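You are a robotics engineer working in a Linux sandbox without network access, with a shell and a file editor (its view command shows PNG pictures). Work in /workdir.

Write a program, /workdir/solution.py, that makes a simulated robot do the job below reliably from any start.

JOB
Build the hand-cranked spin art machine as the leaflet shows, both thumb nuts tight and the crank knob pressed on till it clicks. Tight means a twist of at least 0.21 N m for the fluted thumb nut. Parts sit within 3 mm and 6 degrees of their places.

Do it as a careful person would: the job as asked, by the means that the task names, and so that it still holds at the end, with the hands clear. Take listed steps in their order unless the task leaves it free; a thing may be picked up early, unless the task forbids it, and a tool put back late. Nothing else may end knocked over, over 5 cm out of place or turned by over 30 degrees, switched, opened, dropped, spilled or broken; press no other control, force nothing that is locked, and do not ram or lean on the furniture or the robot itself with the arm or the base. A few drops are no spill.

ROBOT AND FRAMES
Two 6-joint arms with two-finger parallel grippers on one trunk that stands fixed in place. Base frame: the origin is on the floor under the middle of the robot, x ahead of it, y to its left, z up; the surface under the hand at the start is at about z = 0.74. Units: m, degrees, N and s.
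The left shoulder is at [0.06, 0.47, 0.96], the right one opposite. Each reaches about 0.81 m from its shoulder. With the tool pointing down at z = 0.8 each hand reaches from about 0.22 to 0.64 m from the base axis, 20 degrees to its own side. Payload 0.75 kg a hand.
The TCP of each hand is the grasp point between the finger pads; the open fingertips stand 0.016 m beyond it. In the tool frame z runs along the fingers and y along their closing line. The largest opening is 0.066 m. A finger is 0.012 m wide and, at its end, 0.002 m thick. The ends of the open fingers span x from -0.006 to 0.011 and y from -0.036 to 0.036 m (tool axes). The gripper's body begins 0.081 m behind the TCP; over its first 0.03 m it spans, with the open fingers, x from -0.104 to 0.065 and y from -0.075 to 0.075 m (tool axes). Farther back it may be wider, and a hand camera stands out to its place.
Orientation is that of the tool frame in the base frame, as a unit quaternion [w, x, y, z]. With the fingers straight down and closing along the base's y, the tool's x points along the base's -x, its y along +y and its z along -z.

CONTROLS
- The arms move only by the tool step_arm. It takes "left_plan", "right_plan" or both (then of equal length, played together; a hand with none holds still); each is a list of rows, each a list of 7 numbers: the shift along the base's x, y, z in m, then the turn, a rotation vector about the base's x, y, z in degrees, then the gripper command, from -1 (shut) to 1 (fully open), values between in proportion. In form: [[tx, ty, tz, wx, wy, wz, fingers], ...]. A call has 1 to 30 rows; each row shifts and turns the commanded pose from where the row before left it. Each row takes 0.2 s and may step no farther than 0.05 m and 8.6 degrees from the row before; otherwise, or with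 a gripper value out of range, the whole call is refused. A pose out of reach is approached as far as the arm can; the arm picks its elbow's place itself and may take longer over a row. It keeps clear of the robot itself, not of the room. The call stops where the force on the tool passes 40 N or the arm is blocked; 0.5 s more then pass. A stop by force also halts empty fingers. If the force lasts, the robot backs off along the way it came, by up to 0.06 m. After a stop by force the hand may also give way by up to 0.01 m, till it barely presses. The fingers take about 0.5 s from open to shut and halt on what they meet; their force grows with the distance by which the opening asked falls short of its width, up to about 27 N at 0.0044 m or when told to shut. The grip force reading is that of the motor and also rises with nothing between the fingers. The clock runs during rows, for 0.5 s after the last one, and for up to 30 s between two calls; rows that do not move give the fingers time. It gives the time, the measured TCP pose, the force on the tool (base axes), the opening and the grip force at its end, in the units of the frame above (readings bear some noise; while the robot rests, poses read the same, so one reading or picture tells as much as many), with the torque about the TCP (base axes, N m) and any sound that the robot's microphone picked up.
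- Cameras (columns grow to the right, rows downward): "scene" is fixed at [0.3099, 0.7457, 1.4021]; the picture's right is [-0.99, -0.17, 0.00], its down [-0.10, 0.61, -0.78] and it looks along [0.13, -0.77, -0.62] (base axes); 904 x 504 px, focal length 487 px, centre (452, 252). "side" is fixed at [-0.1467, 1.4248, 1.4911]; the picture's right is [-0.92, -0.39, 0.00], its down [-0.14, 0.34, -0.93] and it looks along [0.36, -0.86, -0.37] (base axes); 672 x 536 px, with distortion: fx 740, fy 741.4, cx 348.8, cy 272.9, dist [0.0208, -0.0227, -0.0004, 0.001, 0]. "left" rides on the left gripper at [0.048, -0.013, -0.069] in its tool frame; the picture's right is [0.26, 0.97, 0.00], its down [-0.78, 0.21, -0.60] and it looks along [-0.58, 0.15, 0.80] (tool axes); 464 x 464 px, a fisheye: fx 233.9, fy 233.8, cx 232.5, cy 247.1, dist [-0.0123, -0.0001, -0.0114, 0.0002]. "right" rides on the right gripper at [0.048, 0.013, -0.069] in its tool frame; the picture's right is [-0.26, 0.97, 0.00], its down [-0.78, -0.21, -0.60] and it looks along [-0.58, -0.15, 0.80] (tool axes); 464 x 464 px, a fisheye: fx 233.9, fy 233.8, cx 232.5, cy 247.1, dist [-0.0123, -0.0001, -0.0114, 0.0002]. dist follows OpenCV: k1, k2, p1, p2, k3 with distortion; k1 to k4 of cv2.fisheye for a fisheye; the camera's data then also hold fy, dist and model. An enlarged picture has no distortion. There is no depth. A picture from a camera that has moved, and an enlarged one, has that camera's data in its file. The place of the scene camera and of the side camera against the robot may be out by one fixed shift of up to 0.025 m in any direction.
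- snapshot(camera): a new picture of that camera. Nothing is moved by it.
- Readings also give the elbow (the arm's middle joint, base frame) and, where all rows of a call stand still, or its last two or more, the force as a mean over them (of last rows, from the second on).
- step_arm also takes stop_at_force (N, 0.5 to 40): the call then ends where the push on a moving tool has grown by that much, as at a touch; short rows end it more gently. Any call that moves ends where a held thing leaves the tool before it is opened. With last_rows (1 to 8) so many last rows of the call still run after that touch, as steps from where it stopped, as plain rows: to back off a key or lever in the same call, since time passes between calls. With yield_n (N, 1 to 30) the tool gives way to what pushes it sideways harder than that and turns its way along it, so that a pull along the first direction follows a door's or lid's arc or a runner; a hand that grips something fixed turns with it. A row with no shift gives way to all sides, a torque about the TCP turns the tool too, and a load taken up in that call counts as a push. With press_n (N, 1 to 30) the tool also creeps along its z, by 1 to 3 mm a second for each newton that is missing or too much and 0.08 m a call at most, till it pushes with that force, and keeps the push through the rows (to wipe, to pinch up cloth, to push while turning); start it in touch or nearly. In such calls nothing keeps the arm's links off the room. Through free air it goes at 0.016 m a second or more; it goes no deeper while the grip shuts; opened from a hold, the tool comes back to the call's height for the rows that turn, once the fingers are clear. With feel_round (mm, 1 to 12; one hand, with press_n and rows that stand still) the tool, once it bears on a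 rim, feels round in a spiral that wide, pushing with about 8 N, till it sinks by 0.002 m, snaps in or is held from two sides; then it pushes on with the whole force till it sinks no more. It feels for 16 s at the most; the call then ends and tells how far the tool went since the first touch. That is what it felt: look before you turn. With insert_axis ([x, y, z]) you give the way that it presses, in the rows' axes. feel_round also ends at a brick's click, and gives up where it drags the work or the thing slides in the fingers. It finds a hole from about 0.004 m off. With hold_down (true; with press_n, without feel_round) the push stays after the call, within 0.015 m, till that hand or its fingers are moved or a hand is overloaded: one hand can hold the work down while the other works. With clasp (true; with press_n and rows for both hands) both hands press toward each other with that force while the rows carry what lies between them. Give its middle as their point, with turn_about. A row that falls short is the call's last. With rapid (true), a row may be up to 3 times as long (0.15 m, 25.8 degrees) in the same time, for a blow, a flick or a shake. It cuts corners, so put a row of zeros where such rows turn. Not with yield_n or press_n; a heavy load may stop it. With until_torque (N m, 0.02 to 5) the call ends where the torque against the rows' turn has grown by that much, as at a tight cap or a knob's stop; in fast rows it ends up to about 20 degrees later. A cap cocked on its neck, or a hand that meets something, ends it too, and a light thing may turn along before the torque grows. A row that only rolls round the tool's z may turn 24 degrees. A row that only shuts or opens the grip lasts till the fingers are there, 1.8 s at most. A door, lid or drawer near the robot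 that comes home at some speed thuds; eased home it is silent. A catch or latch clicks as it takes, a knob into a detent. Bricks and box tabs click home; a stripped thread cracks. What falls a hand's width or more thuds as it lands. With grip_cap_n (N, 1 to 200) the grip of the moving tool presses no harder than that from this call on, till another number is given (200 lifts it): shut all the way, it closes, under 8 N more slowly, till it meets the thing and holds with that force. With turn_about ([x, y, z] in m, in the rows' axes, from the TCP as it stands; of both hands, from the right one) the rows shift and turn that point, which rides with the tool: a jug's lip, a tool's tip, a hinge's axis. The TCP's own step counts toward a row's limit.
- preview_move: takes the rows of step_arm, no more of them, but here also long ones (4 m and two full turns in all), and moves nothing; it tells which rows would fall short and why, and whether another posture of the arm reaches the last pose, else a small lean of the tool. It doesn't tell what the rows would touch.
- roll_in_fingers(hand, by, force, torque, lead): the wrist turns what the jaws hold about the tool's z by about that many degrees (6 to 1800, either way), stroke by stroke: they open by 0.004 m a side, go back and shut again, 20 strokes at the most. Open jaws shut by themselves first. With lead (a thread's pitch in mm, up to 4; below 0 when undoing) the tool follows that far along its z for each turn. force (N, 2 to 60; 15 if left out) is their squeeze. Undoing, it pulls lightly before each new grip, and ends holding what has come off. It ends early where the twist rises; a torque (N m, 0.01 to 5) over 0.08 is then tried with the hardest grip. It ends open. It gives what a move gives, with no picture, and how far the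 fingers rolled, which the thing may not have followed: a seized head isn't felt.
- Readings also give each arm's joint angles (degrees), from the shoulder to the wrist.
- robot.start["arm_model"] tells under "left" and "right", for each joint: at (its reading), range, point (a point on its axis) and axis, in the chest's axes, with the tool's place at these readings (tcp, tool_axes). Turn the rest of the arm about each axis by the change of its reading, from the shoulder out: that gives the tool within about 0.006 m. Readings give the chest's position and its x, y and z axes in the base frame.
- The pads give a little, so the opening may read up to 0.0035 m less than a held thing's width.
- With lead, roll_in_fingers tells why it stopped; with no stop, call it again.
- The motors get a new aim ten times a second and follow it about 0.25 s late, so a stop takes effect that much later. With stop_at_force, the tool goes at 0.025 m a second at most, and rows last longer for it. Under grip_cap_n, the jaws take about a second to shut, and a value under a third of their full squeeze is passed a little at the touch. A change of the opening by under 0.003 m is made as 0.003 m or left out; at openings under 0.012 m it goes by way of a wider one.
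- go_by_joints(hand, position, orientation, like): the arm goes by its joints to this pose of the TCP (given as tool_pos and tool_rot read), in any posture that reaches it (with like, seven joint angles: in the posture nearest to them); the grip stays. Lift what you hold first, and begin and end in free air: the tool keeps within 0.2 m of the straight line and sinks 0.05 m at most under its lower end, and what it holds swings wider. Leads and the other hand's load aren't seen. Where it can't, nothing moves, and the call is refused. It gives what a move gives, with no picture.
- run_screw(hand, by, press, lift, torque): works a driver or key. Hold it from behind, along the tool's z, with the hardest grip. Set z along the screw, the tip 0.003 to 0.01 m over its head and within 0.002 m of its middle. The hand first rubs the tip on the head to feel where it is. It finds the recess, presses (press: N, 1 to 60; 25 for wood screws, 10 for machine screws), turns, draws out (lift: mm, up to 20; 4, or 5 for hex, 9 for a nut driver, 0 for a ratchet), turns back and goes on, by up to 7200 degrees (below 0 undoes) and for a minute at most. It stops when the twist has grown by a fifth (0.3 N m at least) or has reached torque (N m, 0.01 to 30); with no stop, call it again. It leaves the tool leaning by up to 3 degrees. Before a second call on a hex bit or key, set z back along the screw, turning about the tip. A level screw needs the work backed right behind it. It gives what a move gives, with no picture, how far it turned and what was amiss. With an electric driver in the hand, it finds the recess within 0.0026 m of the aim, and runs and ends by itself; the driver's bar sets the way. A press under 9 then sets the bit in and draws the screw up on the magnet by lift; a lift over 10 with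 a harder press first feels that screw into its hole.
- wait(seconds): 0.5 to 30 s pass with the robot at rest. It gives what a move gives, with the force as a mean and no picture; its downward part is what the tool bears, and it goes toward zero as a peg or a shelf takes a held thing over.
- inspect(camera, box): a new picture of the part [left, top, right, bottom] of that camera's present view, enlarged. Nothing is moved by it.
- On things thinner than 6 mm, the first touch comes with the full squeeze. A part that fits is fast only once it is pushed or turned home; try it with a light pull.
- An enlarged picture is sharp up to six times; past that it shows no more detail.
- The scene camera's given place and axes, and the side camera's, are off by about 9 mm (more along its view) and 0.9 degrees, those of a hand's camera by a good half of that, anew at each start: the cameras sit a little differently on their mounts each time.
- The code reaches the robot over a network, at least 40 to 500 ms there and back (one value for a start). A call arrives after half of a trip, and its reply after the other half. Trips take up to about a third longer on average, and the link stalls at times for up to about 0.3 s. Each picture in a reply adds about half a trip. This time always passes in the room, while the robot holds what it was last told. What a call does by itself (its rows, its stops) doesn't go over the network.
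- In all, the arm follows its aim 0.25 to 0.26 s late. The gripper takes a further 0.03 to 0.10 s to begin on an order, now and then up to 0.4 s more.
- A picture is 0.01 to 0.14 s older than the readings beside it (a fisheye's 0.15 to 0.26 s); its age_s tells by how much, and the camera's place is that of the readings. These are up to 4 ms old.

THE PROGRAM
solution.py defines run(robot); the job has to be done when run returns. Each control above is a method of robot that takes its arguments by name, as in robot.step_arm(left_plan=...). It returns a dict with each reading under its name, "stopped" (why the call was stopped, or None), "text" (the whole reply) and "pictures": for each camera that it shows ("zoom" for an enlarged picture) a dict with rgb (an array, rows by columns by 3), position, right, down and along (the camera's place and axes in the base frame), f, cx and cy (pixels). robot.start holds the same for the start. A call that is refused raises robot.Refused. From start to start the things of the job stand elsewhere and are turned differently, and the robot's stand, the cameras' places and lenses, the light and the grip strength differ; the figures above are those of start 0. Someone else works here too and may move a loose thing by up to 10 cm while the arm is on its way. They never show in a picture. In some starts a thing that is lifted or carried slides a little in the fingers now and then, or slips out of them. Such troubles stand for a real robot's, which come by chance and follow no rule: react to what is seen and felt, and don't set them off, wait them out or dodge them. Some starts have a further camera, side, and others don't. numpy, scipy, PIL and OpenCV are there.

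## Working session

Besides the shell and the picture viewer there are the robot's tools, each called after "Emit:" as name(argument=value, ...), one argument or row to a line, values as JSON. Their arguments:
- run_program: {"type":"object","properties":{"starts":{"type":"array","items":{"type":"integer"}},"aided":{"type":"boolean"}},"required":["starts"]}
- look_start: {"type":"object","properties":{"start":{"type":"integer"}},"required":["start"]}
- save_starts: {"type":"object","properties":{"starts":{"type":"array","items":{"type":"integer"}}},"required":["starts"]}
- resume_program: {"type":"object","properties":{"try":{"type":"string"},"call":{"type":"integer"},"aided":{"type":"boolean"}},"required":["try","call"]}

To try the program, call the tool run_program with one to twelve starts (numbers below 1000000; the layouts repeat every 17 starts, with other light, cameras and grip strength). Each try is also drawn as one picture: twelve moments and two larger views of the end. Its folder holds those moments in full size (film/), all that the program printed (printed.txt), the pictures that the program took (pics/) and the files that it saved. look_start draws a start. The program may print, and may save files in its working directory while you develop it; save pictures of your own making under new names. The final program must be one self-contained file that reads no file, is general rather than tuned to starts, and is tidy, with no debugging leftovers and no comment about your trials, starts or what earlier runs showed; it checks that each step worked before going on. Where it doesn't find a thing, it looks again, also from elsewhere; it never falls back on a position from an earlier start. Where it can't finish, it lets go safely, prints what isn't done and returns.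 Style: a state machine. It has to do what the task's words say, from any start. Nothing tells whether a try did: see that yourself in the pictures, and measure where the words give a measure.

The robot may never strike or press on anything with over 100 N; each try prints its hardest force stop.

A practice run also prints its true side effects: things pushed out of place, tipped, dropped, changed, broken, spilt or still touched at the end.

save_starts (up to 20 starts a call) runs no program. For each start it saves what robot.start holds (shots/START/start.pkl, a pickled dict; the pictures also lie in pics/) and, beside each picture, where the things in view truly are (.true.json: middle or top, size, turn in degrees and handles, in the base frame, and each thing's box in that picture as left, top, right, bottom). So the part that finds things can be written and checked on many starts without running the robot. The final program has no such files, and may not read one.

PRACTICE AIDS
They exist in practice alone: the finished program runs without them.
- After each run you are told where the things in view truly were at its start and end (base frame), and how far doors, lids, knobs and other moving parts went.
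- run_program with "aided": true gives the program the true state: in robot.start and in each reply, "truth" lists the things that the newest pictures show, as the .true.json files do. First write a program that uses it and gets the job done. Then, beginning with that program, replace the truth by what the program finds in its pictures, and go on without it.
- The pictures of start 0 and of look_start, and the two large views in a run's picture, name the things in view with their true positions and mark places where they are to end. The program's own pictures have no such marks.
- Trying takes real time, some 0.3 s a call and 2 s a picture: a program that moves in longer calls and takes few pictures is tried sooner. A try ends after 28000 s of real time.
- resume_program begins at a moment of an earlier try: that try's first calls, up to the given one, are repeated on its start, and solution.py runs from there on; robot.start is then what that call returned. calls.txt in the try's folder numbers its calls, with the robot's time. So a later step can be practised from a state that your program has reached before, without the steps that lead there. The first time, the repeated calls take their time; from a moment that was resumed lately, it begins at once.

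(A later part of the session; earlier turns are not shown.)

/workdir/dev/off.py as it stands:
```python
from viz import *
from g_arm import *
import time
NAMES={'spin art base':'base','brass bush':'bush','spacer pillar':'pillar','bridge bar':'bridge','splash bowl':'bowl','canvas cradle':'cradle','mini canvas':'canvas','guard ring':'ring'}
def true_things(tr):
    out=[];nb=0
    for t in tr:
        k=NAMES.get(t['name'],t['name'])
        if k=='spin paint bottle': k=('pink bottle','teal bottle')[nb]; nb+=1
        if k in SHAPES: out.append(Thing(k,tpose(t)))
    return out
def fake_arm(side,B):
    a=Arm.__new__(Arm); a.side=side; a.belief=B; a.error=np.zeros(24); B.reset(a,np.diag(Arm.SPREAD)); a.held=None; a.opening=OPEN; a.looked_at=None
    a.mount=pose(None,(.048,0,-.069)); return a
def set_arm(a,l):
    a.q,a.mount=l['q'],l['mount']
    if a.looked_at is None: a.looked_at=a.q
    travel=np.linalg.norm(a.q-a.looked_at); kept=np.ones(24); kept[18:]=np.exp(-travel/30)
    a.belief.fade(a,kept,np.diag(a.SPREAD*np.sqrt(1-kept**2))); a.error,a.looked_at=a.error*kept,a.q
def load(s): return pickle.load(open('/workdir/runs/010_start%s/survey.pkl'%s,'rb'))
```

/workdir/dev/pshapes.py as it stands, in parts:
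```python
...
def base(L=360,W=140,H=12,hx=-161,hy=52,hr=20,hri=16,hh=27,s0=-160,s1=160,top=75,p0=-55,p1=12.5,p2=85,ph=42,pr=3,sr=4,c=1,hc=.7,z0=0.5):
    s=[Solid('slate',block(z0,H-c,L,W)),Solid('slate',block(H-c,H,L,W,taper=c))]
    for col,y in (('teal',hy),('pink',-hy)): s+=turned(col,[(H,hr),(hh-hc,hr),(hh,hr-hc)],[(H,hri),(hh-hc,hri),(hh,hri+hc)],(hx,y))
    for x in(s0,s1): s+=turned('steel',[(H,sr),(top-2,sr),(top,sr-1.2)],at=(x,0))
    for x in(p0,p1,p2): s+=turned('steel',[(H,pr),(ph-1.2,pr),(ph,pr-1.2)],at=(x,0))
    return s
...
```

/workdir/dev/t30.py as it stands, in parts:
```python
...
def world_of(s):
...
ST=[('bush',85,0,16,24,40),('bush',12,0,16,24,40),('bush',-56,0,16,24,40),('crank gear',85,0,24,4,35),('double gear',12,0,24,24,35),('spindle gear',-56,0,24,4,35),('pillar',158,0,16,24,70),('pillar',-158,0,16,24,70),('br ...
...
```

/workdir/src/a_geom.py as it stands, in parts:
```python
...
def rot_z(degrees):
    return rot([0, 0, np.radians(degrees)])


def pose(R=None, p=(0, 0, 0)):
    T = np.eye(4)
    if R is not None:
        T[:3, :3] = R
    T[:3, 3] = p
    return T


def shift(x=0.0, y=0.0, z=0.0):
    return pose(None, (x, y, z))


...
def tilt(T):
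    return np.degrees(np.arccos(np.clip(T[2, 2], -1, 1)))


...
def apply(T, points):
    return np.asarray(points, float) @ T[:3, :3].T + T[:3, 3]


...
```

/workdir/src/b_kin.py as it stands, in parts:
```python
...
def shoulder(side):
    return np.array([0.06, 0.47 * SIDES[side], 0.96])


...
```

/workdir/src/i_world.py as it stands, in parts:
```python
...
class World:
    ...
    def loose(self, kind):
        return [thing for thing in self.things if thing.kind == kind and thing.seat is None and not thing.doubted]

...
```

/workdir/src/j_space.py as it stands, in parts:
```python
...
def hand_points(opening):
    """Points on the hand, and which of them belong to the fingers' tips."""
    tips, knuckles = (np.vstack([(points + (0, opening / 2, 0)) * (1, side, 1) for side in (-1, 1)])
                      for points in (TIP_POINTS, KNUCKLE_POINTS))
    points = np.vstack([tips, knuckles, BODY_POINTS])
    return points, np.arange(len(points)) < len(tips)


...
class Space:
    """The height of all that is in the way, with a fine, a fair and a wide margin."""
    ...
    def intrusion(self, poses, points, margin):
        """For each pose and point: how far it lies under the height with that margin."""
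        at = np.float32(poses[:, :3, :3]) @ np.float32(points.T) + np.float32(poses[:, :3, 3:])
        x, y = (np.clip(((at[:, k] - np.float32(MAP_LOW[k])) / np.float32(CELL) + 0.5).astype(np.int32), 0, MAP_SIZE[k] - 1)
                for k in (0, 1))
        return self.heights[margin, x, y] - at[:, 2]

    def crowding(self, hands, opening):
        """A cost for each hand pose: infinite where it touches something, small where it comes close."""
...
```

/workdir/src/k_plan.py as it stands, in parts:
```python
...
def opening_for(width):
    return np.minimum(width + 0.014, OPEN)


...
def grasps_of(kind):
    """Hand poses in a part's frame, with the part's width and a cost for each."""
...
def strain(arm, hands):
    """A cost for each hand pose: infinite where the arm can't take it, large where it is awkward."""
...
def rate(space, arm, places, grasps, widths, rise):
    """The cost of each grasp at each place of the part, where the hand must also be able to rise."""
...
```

View /workdir/start0/pics/000_scene.png

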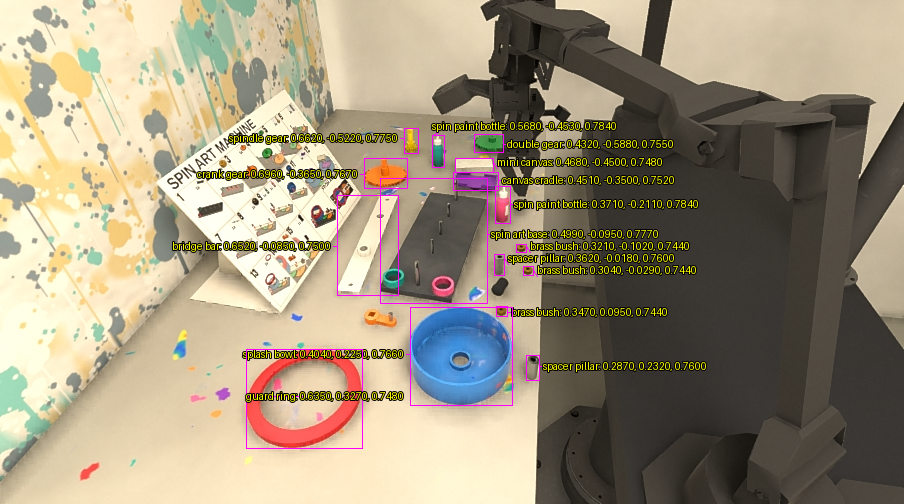

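View /workdir/dev/leaf.png

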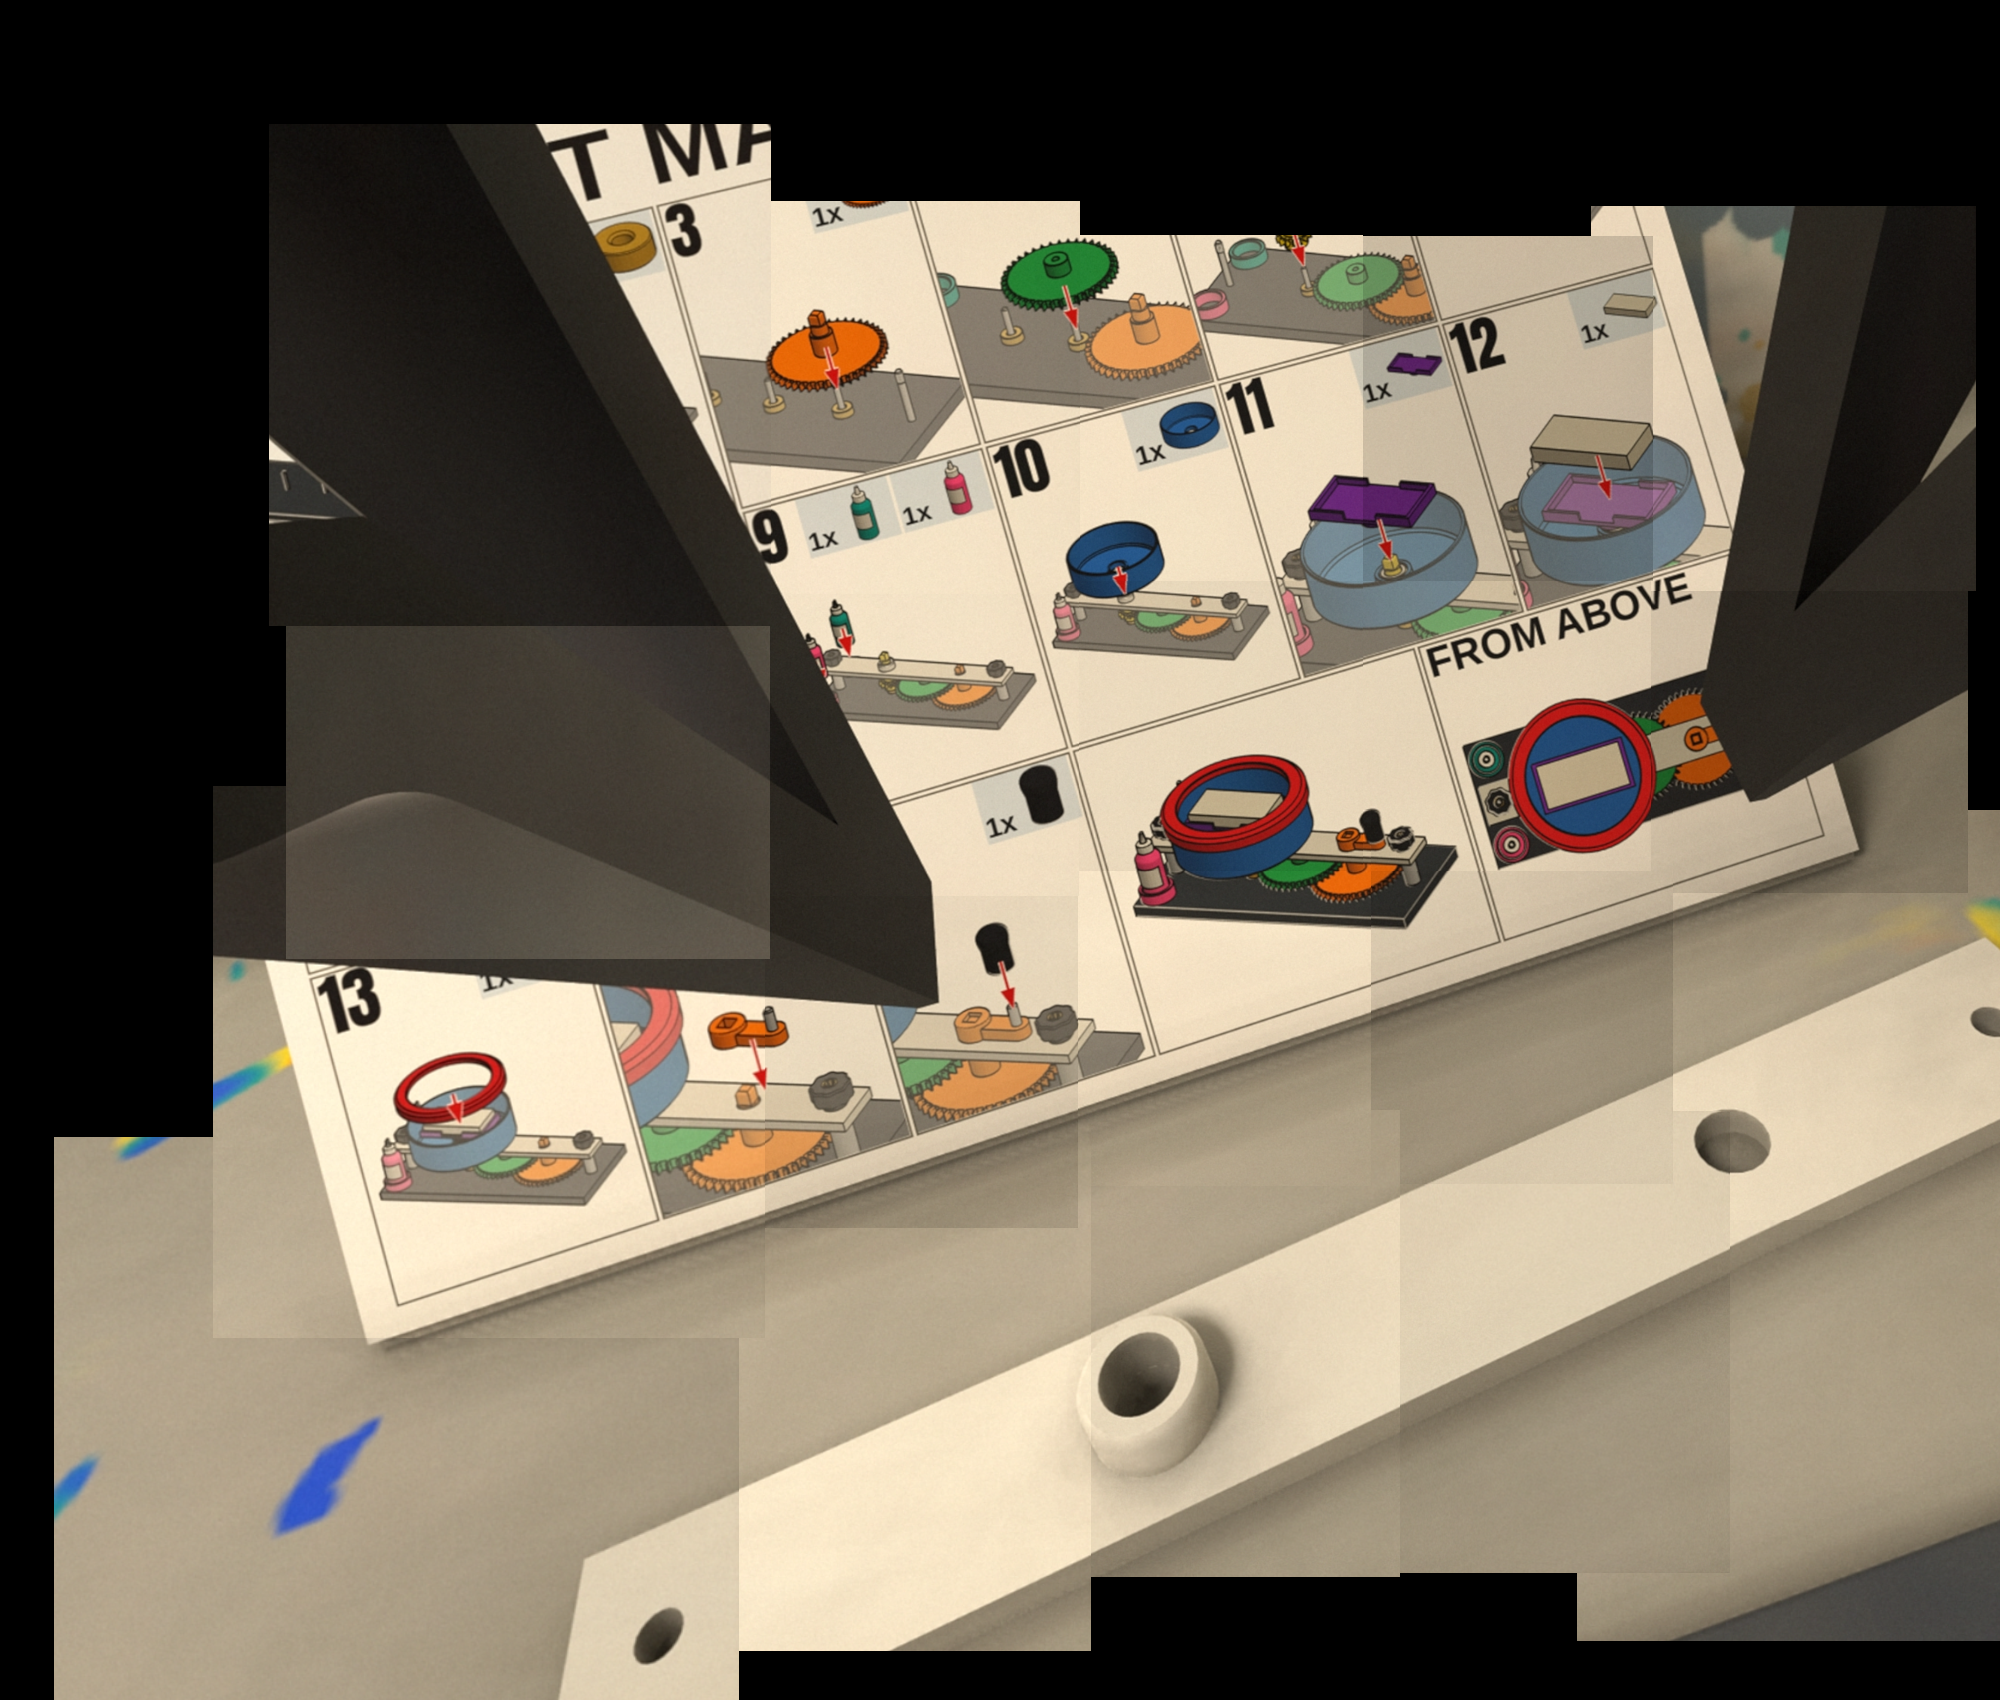

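```bash
cd /workdir; ls runs/010_start0 shots shots/0 shots/0/pics; cat shots/0/pics/*scene*.true.json | head -c 2500; cat runs/010_start0/calls.txt | head -20 | cut -c1-300
```

```text
runs/010_start0:
calls.txt
film
film.png
log.txt
pics
printed.txt
solution.py
survey.pkl

shots:
0
1
10
11
12
13
14
15
16
2
3
4
5
6
7
8
9

shots/0:
pics
start.pkl

shots/0/pics:
000_left.json
000_left.png
000_left.true.json
000_right.json
000_right.png
000_right.true.json
000_scene.json
000_scene.png
000_scene.true.json
000_side.json
000_side.png
000_side.true.json
{"time_s": 0.0, "things": [{"name": "spin art base", "centre": [0.499, -0.095, 0.777], "size": [0.36, 0.144, 0.075], "yaw": -95.0, "tilt": 0, "foot_top_z": [0.74, 0.815], "box": [380, 178, 487, 303]}, {"name": "brass bush", "centre": [0.304, -0.029, 0.744], "size": [0.02, 0.019, 0.008], "yaw": -99.0, "tilt": 0, "foot_top_z": [0.74, 0.748], "box": [523, 266, 533, 275]}, {"name": "brass bush", "centre": [0.347, 0.095, 0.744], "size": [0.02, 0.019, 0.008], "yaw": -156.0, "tilt": 0, "foot_top_z": [0.74, 0.748], "box": [496, 306, 507, 316]}, {"name": "brass bush", "centre": [0.321, -0.102, 0.744], "size": [0.02, 0.019, 0.008], "yaw": -44.0, "tilt": 0, "foot_top_z": [0.74, 0.748], "box": [516, 244, 526, 252]}, {"name": "crank gear", "centre": [0.696, -0.365, 0.767], "size": [0.115, 0.115, 0.054], "yaw": -102.0, "tilt": 0, "foot_top_z": [0.74, 0.794], "box": [364, 158, 407, 188]}, {"name": "double gear", "centre": [0.432, -0.588, 0.755], "size": [0.105, 0.105, 0.031], "yaw": 72.0, "tilt": 0, "foot_top_z": [0.74, 0.771], "box": [474, 134, 503, 152]}, {"name": "spindle gear", "centre": [0.662, -0.522, 0.775], "size": [0.04, 0.04, 0.07], "yaw": 147.0, "tilt": 0, "foot_top_z": [0.74, 0.81], "box": [404, 128, 418, 153]}, {"name": "spacer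 pillar", "centre": [0.287, 0.232, 0.76], "size": [0.018, 0.017, 0.041], "yaw": 5.0, "tilt": 0, "foot_top_z": [0.74, 0.781], "box": [526, 355, 539, 380]}, {"name": "spacer pillar", "centre": [0.362, -0.018, 0.76], "size": [0.018, 0.017, 0.041], "yaw": -44.0, "tilt": 0, "foot_top_z": [0.74, 0.781], "box": [494, 254, 504, 275]}, {"name": "bridge bar", "centre": [0.652, -0.085, 0.75], "size": [0.352, 0.045, 0.02], "yaw": -88.0, "tilt": 0, "foot_top_z": [0.74, 0.76], "box": [337, 195, 398, 295]}, {"name": "spin paint bottle", "centre": [0.371, -0.211, 0.784], "size": [0.03, 0.03, 0.088], "yaw": -78.0, "tilt": 0, "foot_top_z": [0.74, 0.828], "box": [495, 186, 510, 223]}, {"name": "spin paint bottle", "centre": [0.568, -0.453, 0.784], "size": [0.03, 0.03, 0.088], "yaw": -5.0, "tilt": 0, "foot_top_z": [0.74, 0.828], "box": [432, 135, 444, 167]}, {"name": "splash bowl", "centre": [0.404, 0.225, 0.766], "size": [0.164, 0.164, 0.052], "yaw": -90.0, "tilt": 0, "foot_top_z": [0.74, 0.792], "box": [410, 307, 512, 405]}, {"name": "canvas cradle", "centre": [0.451, -0.35, 0.752], "size": [0.11, 0.058, 0.024], "yaw": -1.0, "tilt": 0, "foot_top_z": [0.74, 0.764], "box": [453, 172, 498, 190]}, {"name": "mini canvas", "centre": [0.468, -0.45, 0.748], "si1 0.9 s go_by_joints
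2 4.0 s step_arm
3 5.0 s go_by_joints
4 7.7 s step_arm
5 11.5 s step_arm
6 12.7 s wait
7 13.0 s snapshot
8 13.4 s inspect
9 13.8 s snapshot
10 14.2 s inspect
11 14.5 s inspect
12 16.6 s step_arm
13 17.8 s wait
14 18.1 s snapshot
15 18.4 s inspect
16 18.8 s inspect
17 21.9 s step_arm
18 23.1 s wait
19 23.4 s snapshot
20 23.8 s inspect
```

```bash
cd /workdir/dev; cat > t31.py <<'E'
from t30 import *
s=int(sys.argv[1]); W=world_of(s); b=W.base.pose
def why(space,arm,hands,width):
    st=strain(arm,hands); cr=space.crowding(hands,opening_for(width))
    pts,tips=hand_points(opening_for(width)); intr=space.intrusion(hands,pts,1-tips)
    k=np.argmin(np.minimum(st,9)+np.minimum(cr,9))
    return 'strain ok %d crowd ok %d both %d | best st %.2f cr %.2f tip %.1f body %.1f'%(np.isfinite(st).sum(),np.isfinite(cr).sum(),np.isfinite(st+cr).sum(),st[k],cr[k],intr[k][tips].max()*1e3,intr[k][~tips].max()*1e3)
for kind,x,y,z,n,rise in ST:
    for part in W.loose(kind)[:1]:
        space=Space(W,without=part); g,w,c=grasps_of(kind)
        for a in W.arms.values():
            print(kind,a.side,len(g),'pick',why(space,a,part.pose@g,w[0]),'|| put',why(space,a,b@shift(x/1e3,y/1e3,z/1e3)@g,w[0]))
        part.pose=b@shift(x/1e3,y/1e3,z/1e3); part.seat=np.eye(4)
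E
OMP_NUM_THREADS=1 python t31.py 0
```

```text
bush left 504 pick strain ok 229 crowd ok 222 both 140 | best st 0.03 cr 0.00 tip -1.5 body -32.4 || put strain ok 0 crowd ok 267 both 0 | best st inf cr 0.85 tip -1.0 body -11.8
bush right 504 pick strain ok 292 crowd ok 222 both 179 | best st 0.01 cr 0.00 tip -1.5 body -33.0 || put strain ok 284 crowd ok 267 both 199 | best st 0.00 cr 0.93 tip -1.0 body -32.5
bush left 504 pick strain ok 311 crowd ok 232 both 201 | best st 0.01 cr 0.00 tip -1.5 body -18.5 || put strain ok 0 crowd ok 314 both 0 | best st inf cr 0.83 tip -1.0 body -11.8
bush right 504 pick strain ok 42 crowd ok 232 both 26 | best st 0.06 cr 0.00 tip -1.5 body -28.4 || put strain ok 220 crowd ok 314 both 185 | best st 0.00 cr 0.94 tip -1.0 body -31.9
bush left 504 pick strain ok 47 crowd ok 268 both 22 | best st 0.06 cr 0.00 tip -1.5 body -25.2 || put strain ok 16 crowd ok 312 both 6 | best st 0.21 cr 1.00 tip -1.0 body -2.4
bush right 504 pick strain ok 321 crowd ok 268 both 232 | best st 0.00 cr 0.00 tip -1.5 body -33.0 || put strain ok 76 crowd ok 312 both 54 | best st 0.06 cr 0.91 tip -1.0 body -20.3
crank gear left 456 pick strain ok 0 crowd ok 236 both 0 | best st inf cr 0.00 tip -13.0 body -30.7 || put strain ok 0 crowd ok 342 both 0 | best st inf cr 0.00 tip -20.5 body -31.3
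crank gear right 456 pick strain ok 44 crowd ok 236 both 26 | best st 0.10 cr 0.00 tip -13.0 body -39.9 || put strain ok 299 crowd ok 342 both 249 | best st 0.00 cr 0.00 tip -20.5 body -52.0
double gear left 456 pick strain ok 0 crowd ok 377 both 0 | best st inf cr 0.00 tip -19.5 body -22.3 || put strain ok 0 crowd ok 363 both 0 | best st inf cr 0.00 tip -11.0 body -23.0
double gear right 456 pick strain ok 350 crowd ok 377 both 307 | best st 0.00 cr 0.00 tip -19.5 body -51.0 || put strain ok 240 crowd ok 363 both 207 | best st 0.00 cr 0.00 tip -12.7 body -31.1
spindle gear left 504 pick strain ok 0 crowd ok 348 both 0 | best st inf cr 0.00 tip -19.5 body -22.3 || put strain ok 24 crowd ok 375 both 16 | best st 0.18 cr 0.00 tip -5.8 body -17.6
spindle gear right 504 pick strain ok 100 crowd ok 348 both 74 | best st 0.03 cr 0.00 tip -19.5 body -48.2 || put strain ok 90 crowd ok 375 both 71 | best st 0.05 cr 0.00 tip -5.1 body -30.7
pillar left 504 pick strain ok 345 crowd ok 135 both 107 | best st 0.11 cr 0.00 tip -22.0 body -18.2 || put strain ok 0 crowd ok 344 both 0 | best st inf cr 0.65 tip -6.0 body -14.2
pillar right 504 pick strain ok 0 crowd ok 135 both 0 | best st inf cr 0.00 tip -22.0 body -18.2 || put strain ok 335 crowd ok 344 both 280 | best st 0.00 cr 1.00 tip -5.5 body -37.0
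pillar left 504 pick strain ok 212 crowd ok 342 both 187 | best st 0.00 cr 0.00 tip -22.0 body -52.9 || put strain ok 104 crowd ok 343 both 87 | best st 0.03 cr 1.00 tip -21.5 body -35.9
pillar right 504 pick strain ok 261 crowd ok 342 both 227 | best st 0.00 cr 0.00 tip -22.0 body -53.5 || put strain ok 11 crowd ok 343 both 1 | best st 0.54 cr 1.00 tip -16.9 body -1.8
bridge left 466 pick strain ok 0 crowd ok 270 both 0 | best st inf cr 0.00 tip -9.8 body -31.6 || put strain ok 33 crowd ok 451 both 32 | best st 0.18 cr 0.00 tip -26.0 body -40.9
bridge right 466 pick strain ok 0 crowd ok 270 both 0 | best st inf cr 0.00 tip -9.8 body -31.6 || put strain ok 105 crowd ok 451 both 101 | best st 0.03 cr 0.00 tip -17.0 body -47.2
teal bottle left 504 pick strain ok 0 crowd ok 452 both 0 | best st inf cr 0.00 tip -65.0 body -42.2 || put strain ok 63 crowd ok 427 both 60 | best st 0.11 cr 0.00 tip -31.2 body -37.0
teal bottle right 504 pick strain ok 317 crowd ok 452 both 314 | best st 0.00 cr 0.00 tip -65.0 body -96.5 || put strain ok 10 crowd ok 427 both 5 | best st 0.56 cr 0.00 tip -20.9 body -17.5
pink bottle left 504 pick strain ok 0 crowd ok 418 both 0 | best st inf cr 0.00 tip -65.0 body -17.9 || put strain ok 246 crowd ok 417 both 244 | best st 0.00 cr 0.00 tip -33.5 body -47.4
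pink bottle right 504 pick strain ok 371 crowd ok 418 both 349 | best st 0.00 cr 0.00 tip -65.0 body -82.8 || put strain ok 44 crowd ok 417 both 36 | best st 0.18 cr 0.00 tip -50.2 body -45.3
bowl left 240 pick strain ok 212 crowd ok 236 both 208 | best st 0.00 cr 0.00 tip -7.7 body -39.2 || put strain ok 2 crowd ok 240 both 2 | best st 0.39 cr 0.29 tip -7.2 body -29.0
bowl right 240 pick strain ok 0 crowd ok 236 both 0 | best st inf cr 0.00 tip -7.7 body -29.5 || put strain ok 40 crowd ok 240 both 40 | best st 0.06 cr 0.33 tip -7.2 body -35.9
cradle left 42 pick strain ok 0 crowd ok 28 both 0 | best st inf cr 0.00 tip -9.0 body -26.7 || put strain ok 6 crowd ok 26 both 0 | best st inf cr 0.17 tip -18.3 body -49.8
cradle right 42 pick strain ok 17 crowd ok 28 both 16 | best st 0.05 cr 0.08 tip -9.0 body -27.4 || put strain ok 14 crowd ok 26 both 8 | best st 0.24 cr 0.73 tip -18.3 body -21.8
canvas left 42 pick strain ok 0 crowd ok 30 both 0 | best st inf cr 0.00 tip -4.0 body -21.7 || put strain ok 6 crowd ok 28 both 1 | best st 0.63 cr 1.00 tip -3.5 body -5.9
canvas right 42 pick strain ok 9 crowd ok 30 both 9 | best st 0.00 cr 0.00 tip -4.0 body -35.5 || put strain ok 14 crowd ok 28 both 9 | best st 0.27 cr 0.00 tip -3.5 body -25.2
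ring left 384 pick strain ok 136 crowd ok 360 both 130 | best st 0.00 cr 0.00 tip -5.0 body -36.5 || put strain ok 49 crowd ok 366 both 48 | best st 0.13 cr 0.04 tip -6.0 body -23.1
ring right 384 pick strain ok 0 crowd ok 360 both 0 | best st inf cr 0.00 tip -5.0 body -22.7 || put strain ok 129 crowd ok 366 both 125 | best st 0.02 cr 0.00 tip -41.6 body -44.5
```

```bash
cd /workdir/dev; cat > t32.py <<'E'
from t30 import *
for s in range(17):
    W=world_of(s); b=W.base.pose; br=W.loose('bridge')[0]
    d=lambda x:[round(float(np.linalg.norm((apply(br.pose,(x/1e3,0,0))-shoulder(k))[:2])),3) for k in SIDES]
    far=sorted([(round(min(float(np.linalg.norm((t.pose[:3,3]-shoulder(k))[:2])) for k in SIDES),3),t.kind) for t in W.things if t.kind in KIT and t.kind!='bridge'])[-2:]
    print(s,b[:2,3],'%.0f'%yaw(b),'bridge',br.pose[:2,3]-b[:2,3],'%.0f'%yaw(br.pose),'boss',d(-56),'mid',d(0),'hole',d(85),far)
E
OMP_NUM_THREADS=1 python t32.py
```

```text
0 [ 0.5 -0.1] -95 bridge [0.15 0.01] -88 boss [0.773, 0.737] mid [0.811, 0.706] hole [0.874, 0.666] [(0.604, 'spindle gear'), (0.645, 'crank gear')]
1 [0.42 0.03] -92 bridge [ 0.17 -0.02] -86 boss [0.657, 0.749] mid [0.695, 0.713] hole [0.758, 0.663] [(0.535, 'spindle gear'), (0.566, 'ring')]
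2 [ 0.38 -0.05] -90 bridge [0.16 0.01] -91 boss [0.659, 0.689] mid [0.698, 0.649] hole [0.761, 0.594] [(0.475, 'crank gear'), (0.518, 'ring')]
3 [ 0.48 -0.02] -92 bridge [ 0.13 -0.03] -92 boss [0.721, 0.723] mid [0.757, 0.686] hole [0.817, 0.635] [(0.612, 'double gear'), (0.63, 'ring')]
4 [ 0.45 -0.06] -91 bridge [0.12 0.01] -89 boss [0.694, 0.694] mid [0.734, 0.658] hole [0.798, 0.61] [(0.534, 'ring'), (0.622, 'cradle')]
5 [ 0.47 -0.01] -88 bridge [0.13 0.  ] -90 boss [0.691, 0.752] mid [0.726, 0.715] hole [0.785, 0.663] [(0.589, 'crank gear'), (0.66, 'ring')]
6 [0.48 0.  ] -90 bridge [0.11 0.03] -90 boss [0.657, 0.774] mid [0.691, 0.734] hole [0.747, 0.679] [(0.609, 'crank gear'), (0.65, 'spindle gear')]
7 [0.36 0.09] -87 bridge [0.15 0.01] 94 boss [0.627, 0.689] mid [0.588, 0.729] hole [0.533, 0.794] [(0.514, 'crank gear'), (0.611, 'cradle')]
8 [ 0.4  -0.11] -90 bridge [0.12 0.02] -90 boss [0.679, 0.637] mid [0.722, 0.599] hole [0.789, 0.549] [(0.512, 'pillar'), (0.55, 'ring')]
9 [ 0.39 -0.07] -89 bridge [0.15 0.01] -84 boss [0.669, 0.67] mid [0.713, 0.636] hole [0.783, 0.592] [(0.489, 'crank gear'), (0.637, 'ring')]
10 [ 0.4  -0.05] -91 bridge [0.13 0.  ] -88 boss [0.656, 0.662] mid [0.698, 0.625] hole [0.766, 0.574] [(0.555, 'spindle gear'), (0.64, 'crank gear')]
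11 [0.38 0.05] -90 bridge [0.16 0.  ] -89 boss [0.603, 0.752] mid [0.639, 0.71] hole [0.699, 0.652] [(0.506, 'teal bottle'), (0.54, 'crank gear')]
12 [0.38 0.  ] -90 bridge [ 0.14 -0.03] -90 boss [0.636, 0.679] mid [0.676, 0.639] hole [0.74, 0.583] [(0.63, 'ring'), (0.662, 'pillar')]
13 [0.43 0.  ] -90 bridge [ 0.16 -0.01] -85 boss [0.681, 0.736] mid [0.721, 0.702] hole [0.785, 0.657] [(0.544, 'ring'), (0.567, 'spindle gear')]
14 [ 0.43 -0.11] -92 bridge [ 0.14 -0.02] -91 boss [0.751, 0.645] mid [0.793, 0.612] hole [0.858, 0.568] [(0.64, 'spindle gear'), (0.641, 'ring')]
15 [ 0.42 -0.01] -88 bridge [0.15 0.01] -87 boss [0.659, 0.732] mid [0.698, 0.695] hole [0.761, 0.645] [(0.577, 'spindle gear'), (0.578, 'ring')]
16 [0.48 0.05] -90 bridge [ 0.12 -0.01] -87 boss [0.657, 0.784] mid [0.693, 0.746] hole [0.752, 0.695] [(0.625, 'crank gear'), (0.718, 'bush')]
```

```bash
cd /workdir/dev; cat > t33.py <<'E'
from t30 import *
print([ (round(tilt(r)),r[:3,3]*1e3) for r in RESTS['knob']])
for s in (0,7,10,12,16,20):
    W=pickle.load(open('W%d.pkl'%s,'rb')); b=W.base.pose
    print(s,[(t.kind,t.pose[:2,3],round(tilt(t.pose)),round(float(np.degrees(np.arctan2(t.pose[1,2],t.pose[0,2]))))) for t in W.things if t.kind in('knob','nut','crank arm')])
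    for part in W.loose('knob')[:1]:
        W.things=[t for t in W.things if t is part or t.kind not in KIT]
        space=Space(W,without=part); g,w,c=grasps_of('knob'); lev=np.abs((part.pose@g)[:,2,1])<.2; g=g[lev]
        for a in W.arms.values():
            h=part.pose@g; st=strain(a,h); cr=space.crowding(h,opening_for(w[0])); ok=np.isfinite(st+cr)
            goals=[b@pose(rot_z(15*k),(.123,0,.0752)) for k in range(24)]
            pu=np.isfinite(rate(space,a,goals,g,w[lev],.03)).any(0)
            f=lambda m:sorted({round(180-tilt(x)) for x in g[m]})
            print('  ',a.side,len(g),'strain',f(np.isfinite(st)),'crowd',f(np.isfinite(cr)),'pick',f(ok),'put',f(pu))
E
OMP_NUM_THREADS=1 python t33.py
```

```text
[(0, array([0., 0., 0.])), (87, array([ 0.  , 21.95, 10.95])), (140, array([ 0.  , 14.13, 31.45])), (180, array([ 0. ,  0. , 35.4]))]
0 [('knob', array([0.34, 0.02]), 87, 72), ('crank arm', array([0.57, 0.15]), 0, -150), ('nut', array([ 0.33, -0.26]), 0, 33), ('nut', array([ 0.34, -0.34]), 0, 69)]
   left 42 strain [27, 35, 45, 55, 65, 90] crowd [35, 45, 55, 65, 90] pick [35, 45, 55, 65, 90] put []
   right 42 strain [90] crowd [35, 45, 55, 65, 90] pick [90] put [0, 4, 8, 14, 20, 27, 35, 45, 55, 65]
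7 [('nut', array([0.25, 0.05]), 0, -5), ('crank arm', array([0.54, 0.31]), 0, 53), ('knob', array([0.42, 0.33]), 87, -166), ('nut', array([ 0.38, -0.19]), 0, 164), ('knob', array([ 0.42, -0.09]), 87, -162)]
   left 42 strain [45, 55, 90] crowd [65, 90] pick [90] put [4, 8, 14, 20, 27, 35, 45, 55, 65]
   right 42 strain [] crowd [65, 90] pick [] put [0, 4, 8, 14, 20, 27, 35, 45, 55, 65]
10 [('nut', array([ 0.51, -0.27]), 0, 71), ('knob', array([0.26, 0.11]), 87, 70), ('knob', array([0.37, 0.31]), 87, 38), ('crank arm', array([0.43, 0.18]), 0, 102), ('nut', array([ 0.26, -0.18]), 0, -177)]
   left 42 strain [27, 35, 45, 55, 65, 90] crowd [35, 45, 55, 65] pick [35, 45, 55, 65] put [45, 55]
   right 42 strain [] crowd [35, 45, 55, 65] pick [] put [0, 4, 8, 14, 20, 27, 35, 45, 55, 65]
12 [('crank arm', array([0.44, 0.22]), 0, 51), ('knob', array([ 0.26, -0.19]), 87, 75), ('nut', array([ 0.29, -0.33]), 0, -21), ('knob', array([ 0.23, -0.05]), 87, -42)]
   left 42 strain [] crowd [45, 55, 65] pick [] put [27, 35, 45, 55, 65]
   right 42 strain [35, 45, 55, 65, 90] crowd [45, 55, 65] pick [55] put [0, 4, 8, 14, 20, 27, 35, 45, 55, 65]
16 [('nut', array([0.34, 0.11]), 0, -109), ('knob', array([0.34, 0.15]), 87, 60), ('crank arm', array([0.57, 0.27]), 0, 20), ('nut', array([ 0.36, -0.29]), 0, 86), ('knob', array([ 0.51, -0.14]), 87, -8)]
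   left 42 strain [27, 35, 45, 55, 65, 90] crowd [45, 55, 65, 90] pick [45, 55, 65, 90] put [35, 45, 55, 65]
   right 42 strain [] crowd [45, 55, 65, 90] pick [] put [0, 4, 8, 14, 20, 27, 35, 45, 55, 65]
20 [('knob', array([0.47, 0.23]), 87, -34), ('crank arm', array([0.57, 0.23]), 0, -127), ('nut', array([ 0.35, -0.17]), 0, -109), ('nut', array([ 0.47, -0.46]), 0, 153), ('knob', array([ 0.4 , -0.35]), 87, 3)]
   left 42 strain [65, 90] crowd [90] pick [90] put []
   right 42 strain [] crowd [90] pick [] put [0, 4, 8, 14, 20, 27, 35, 45, 55, 65]
```

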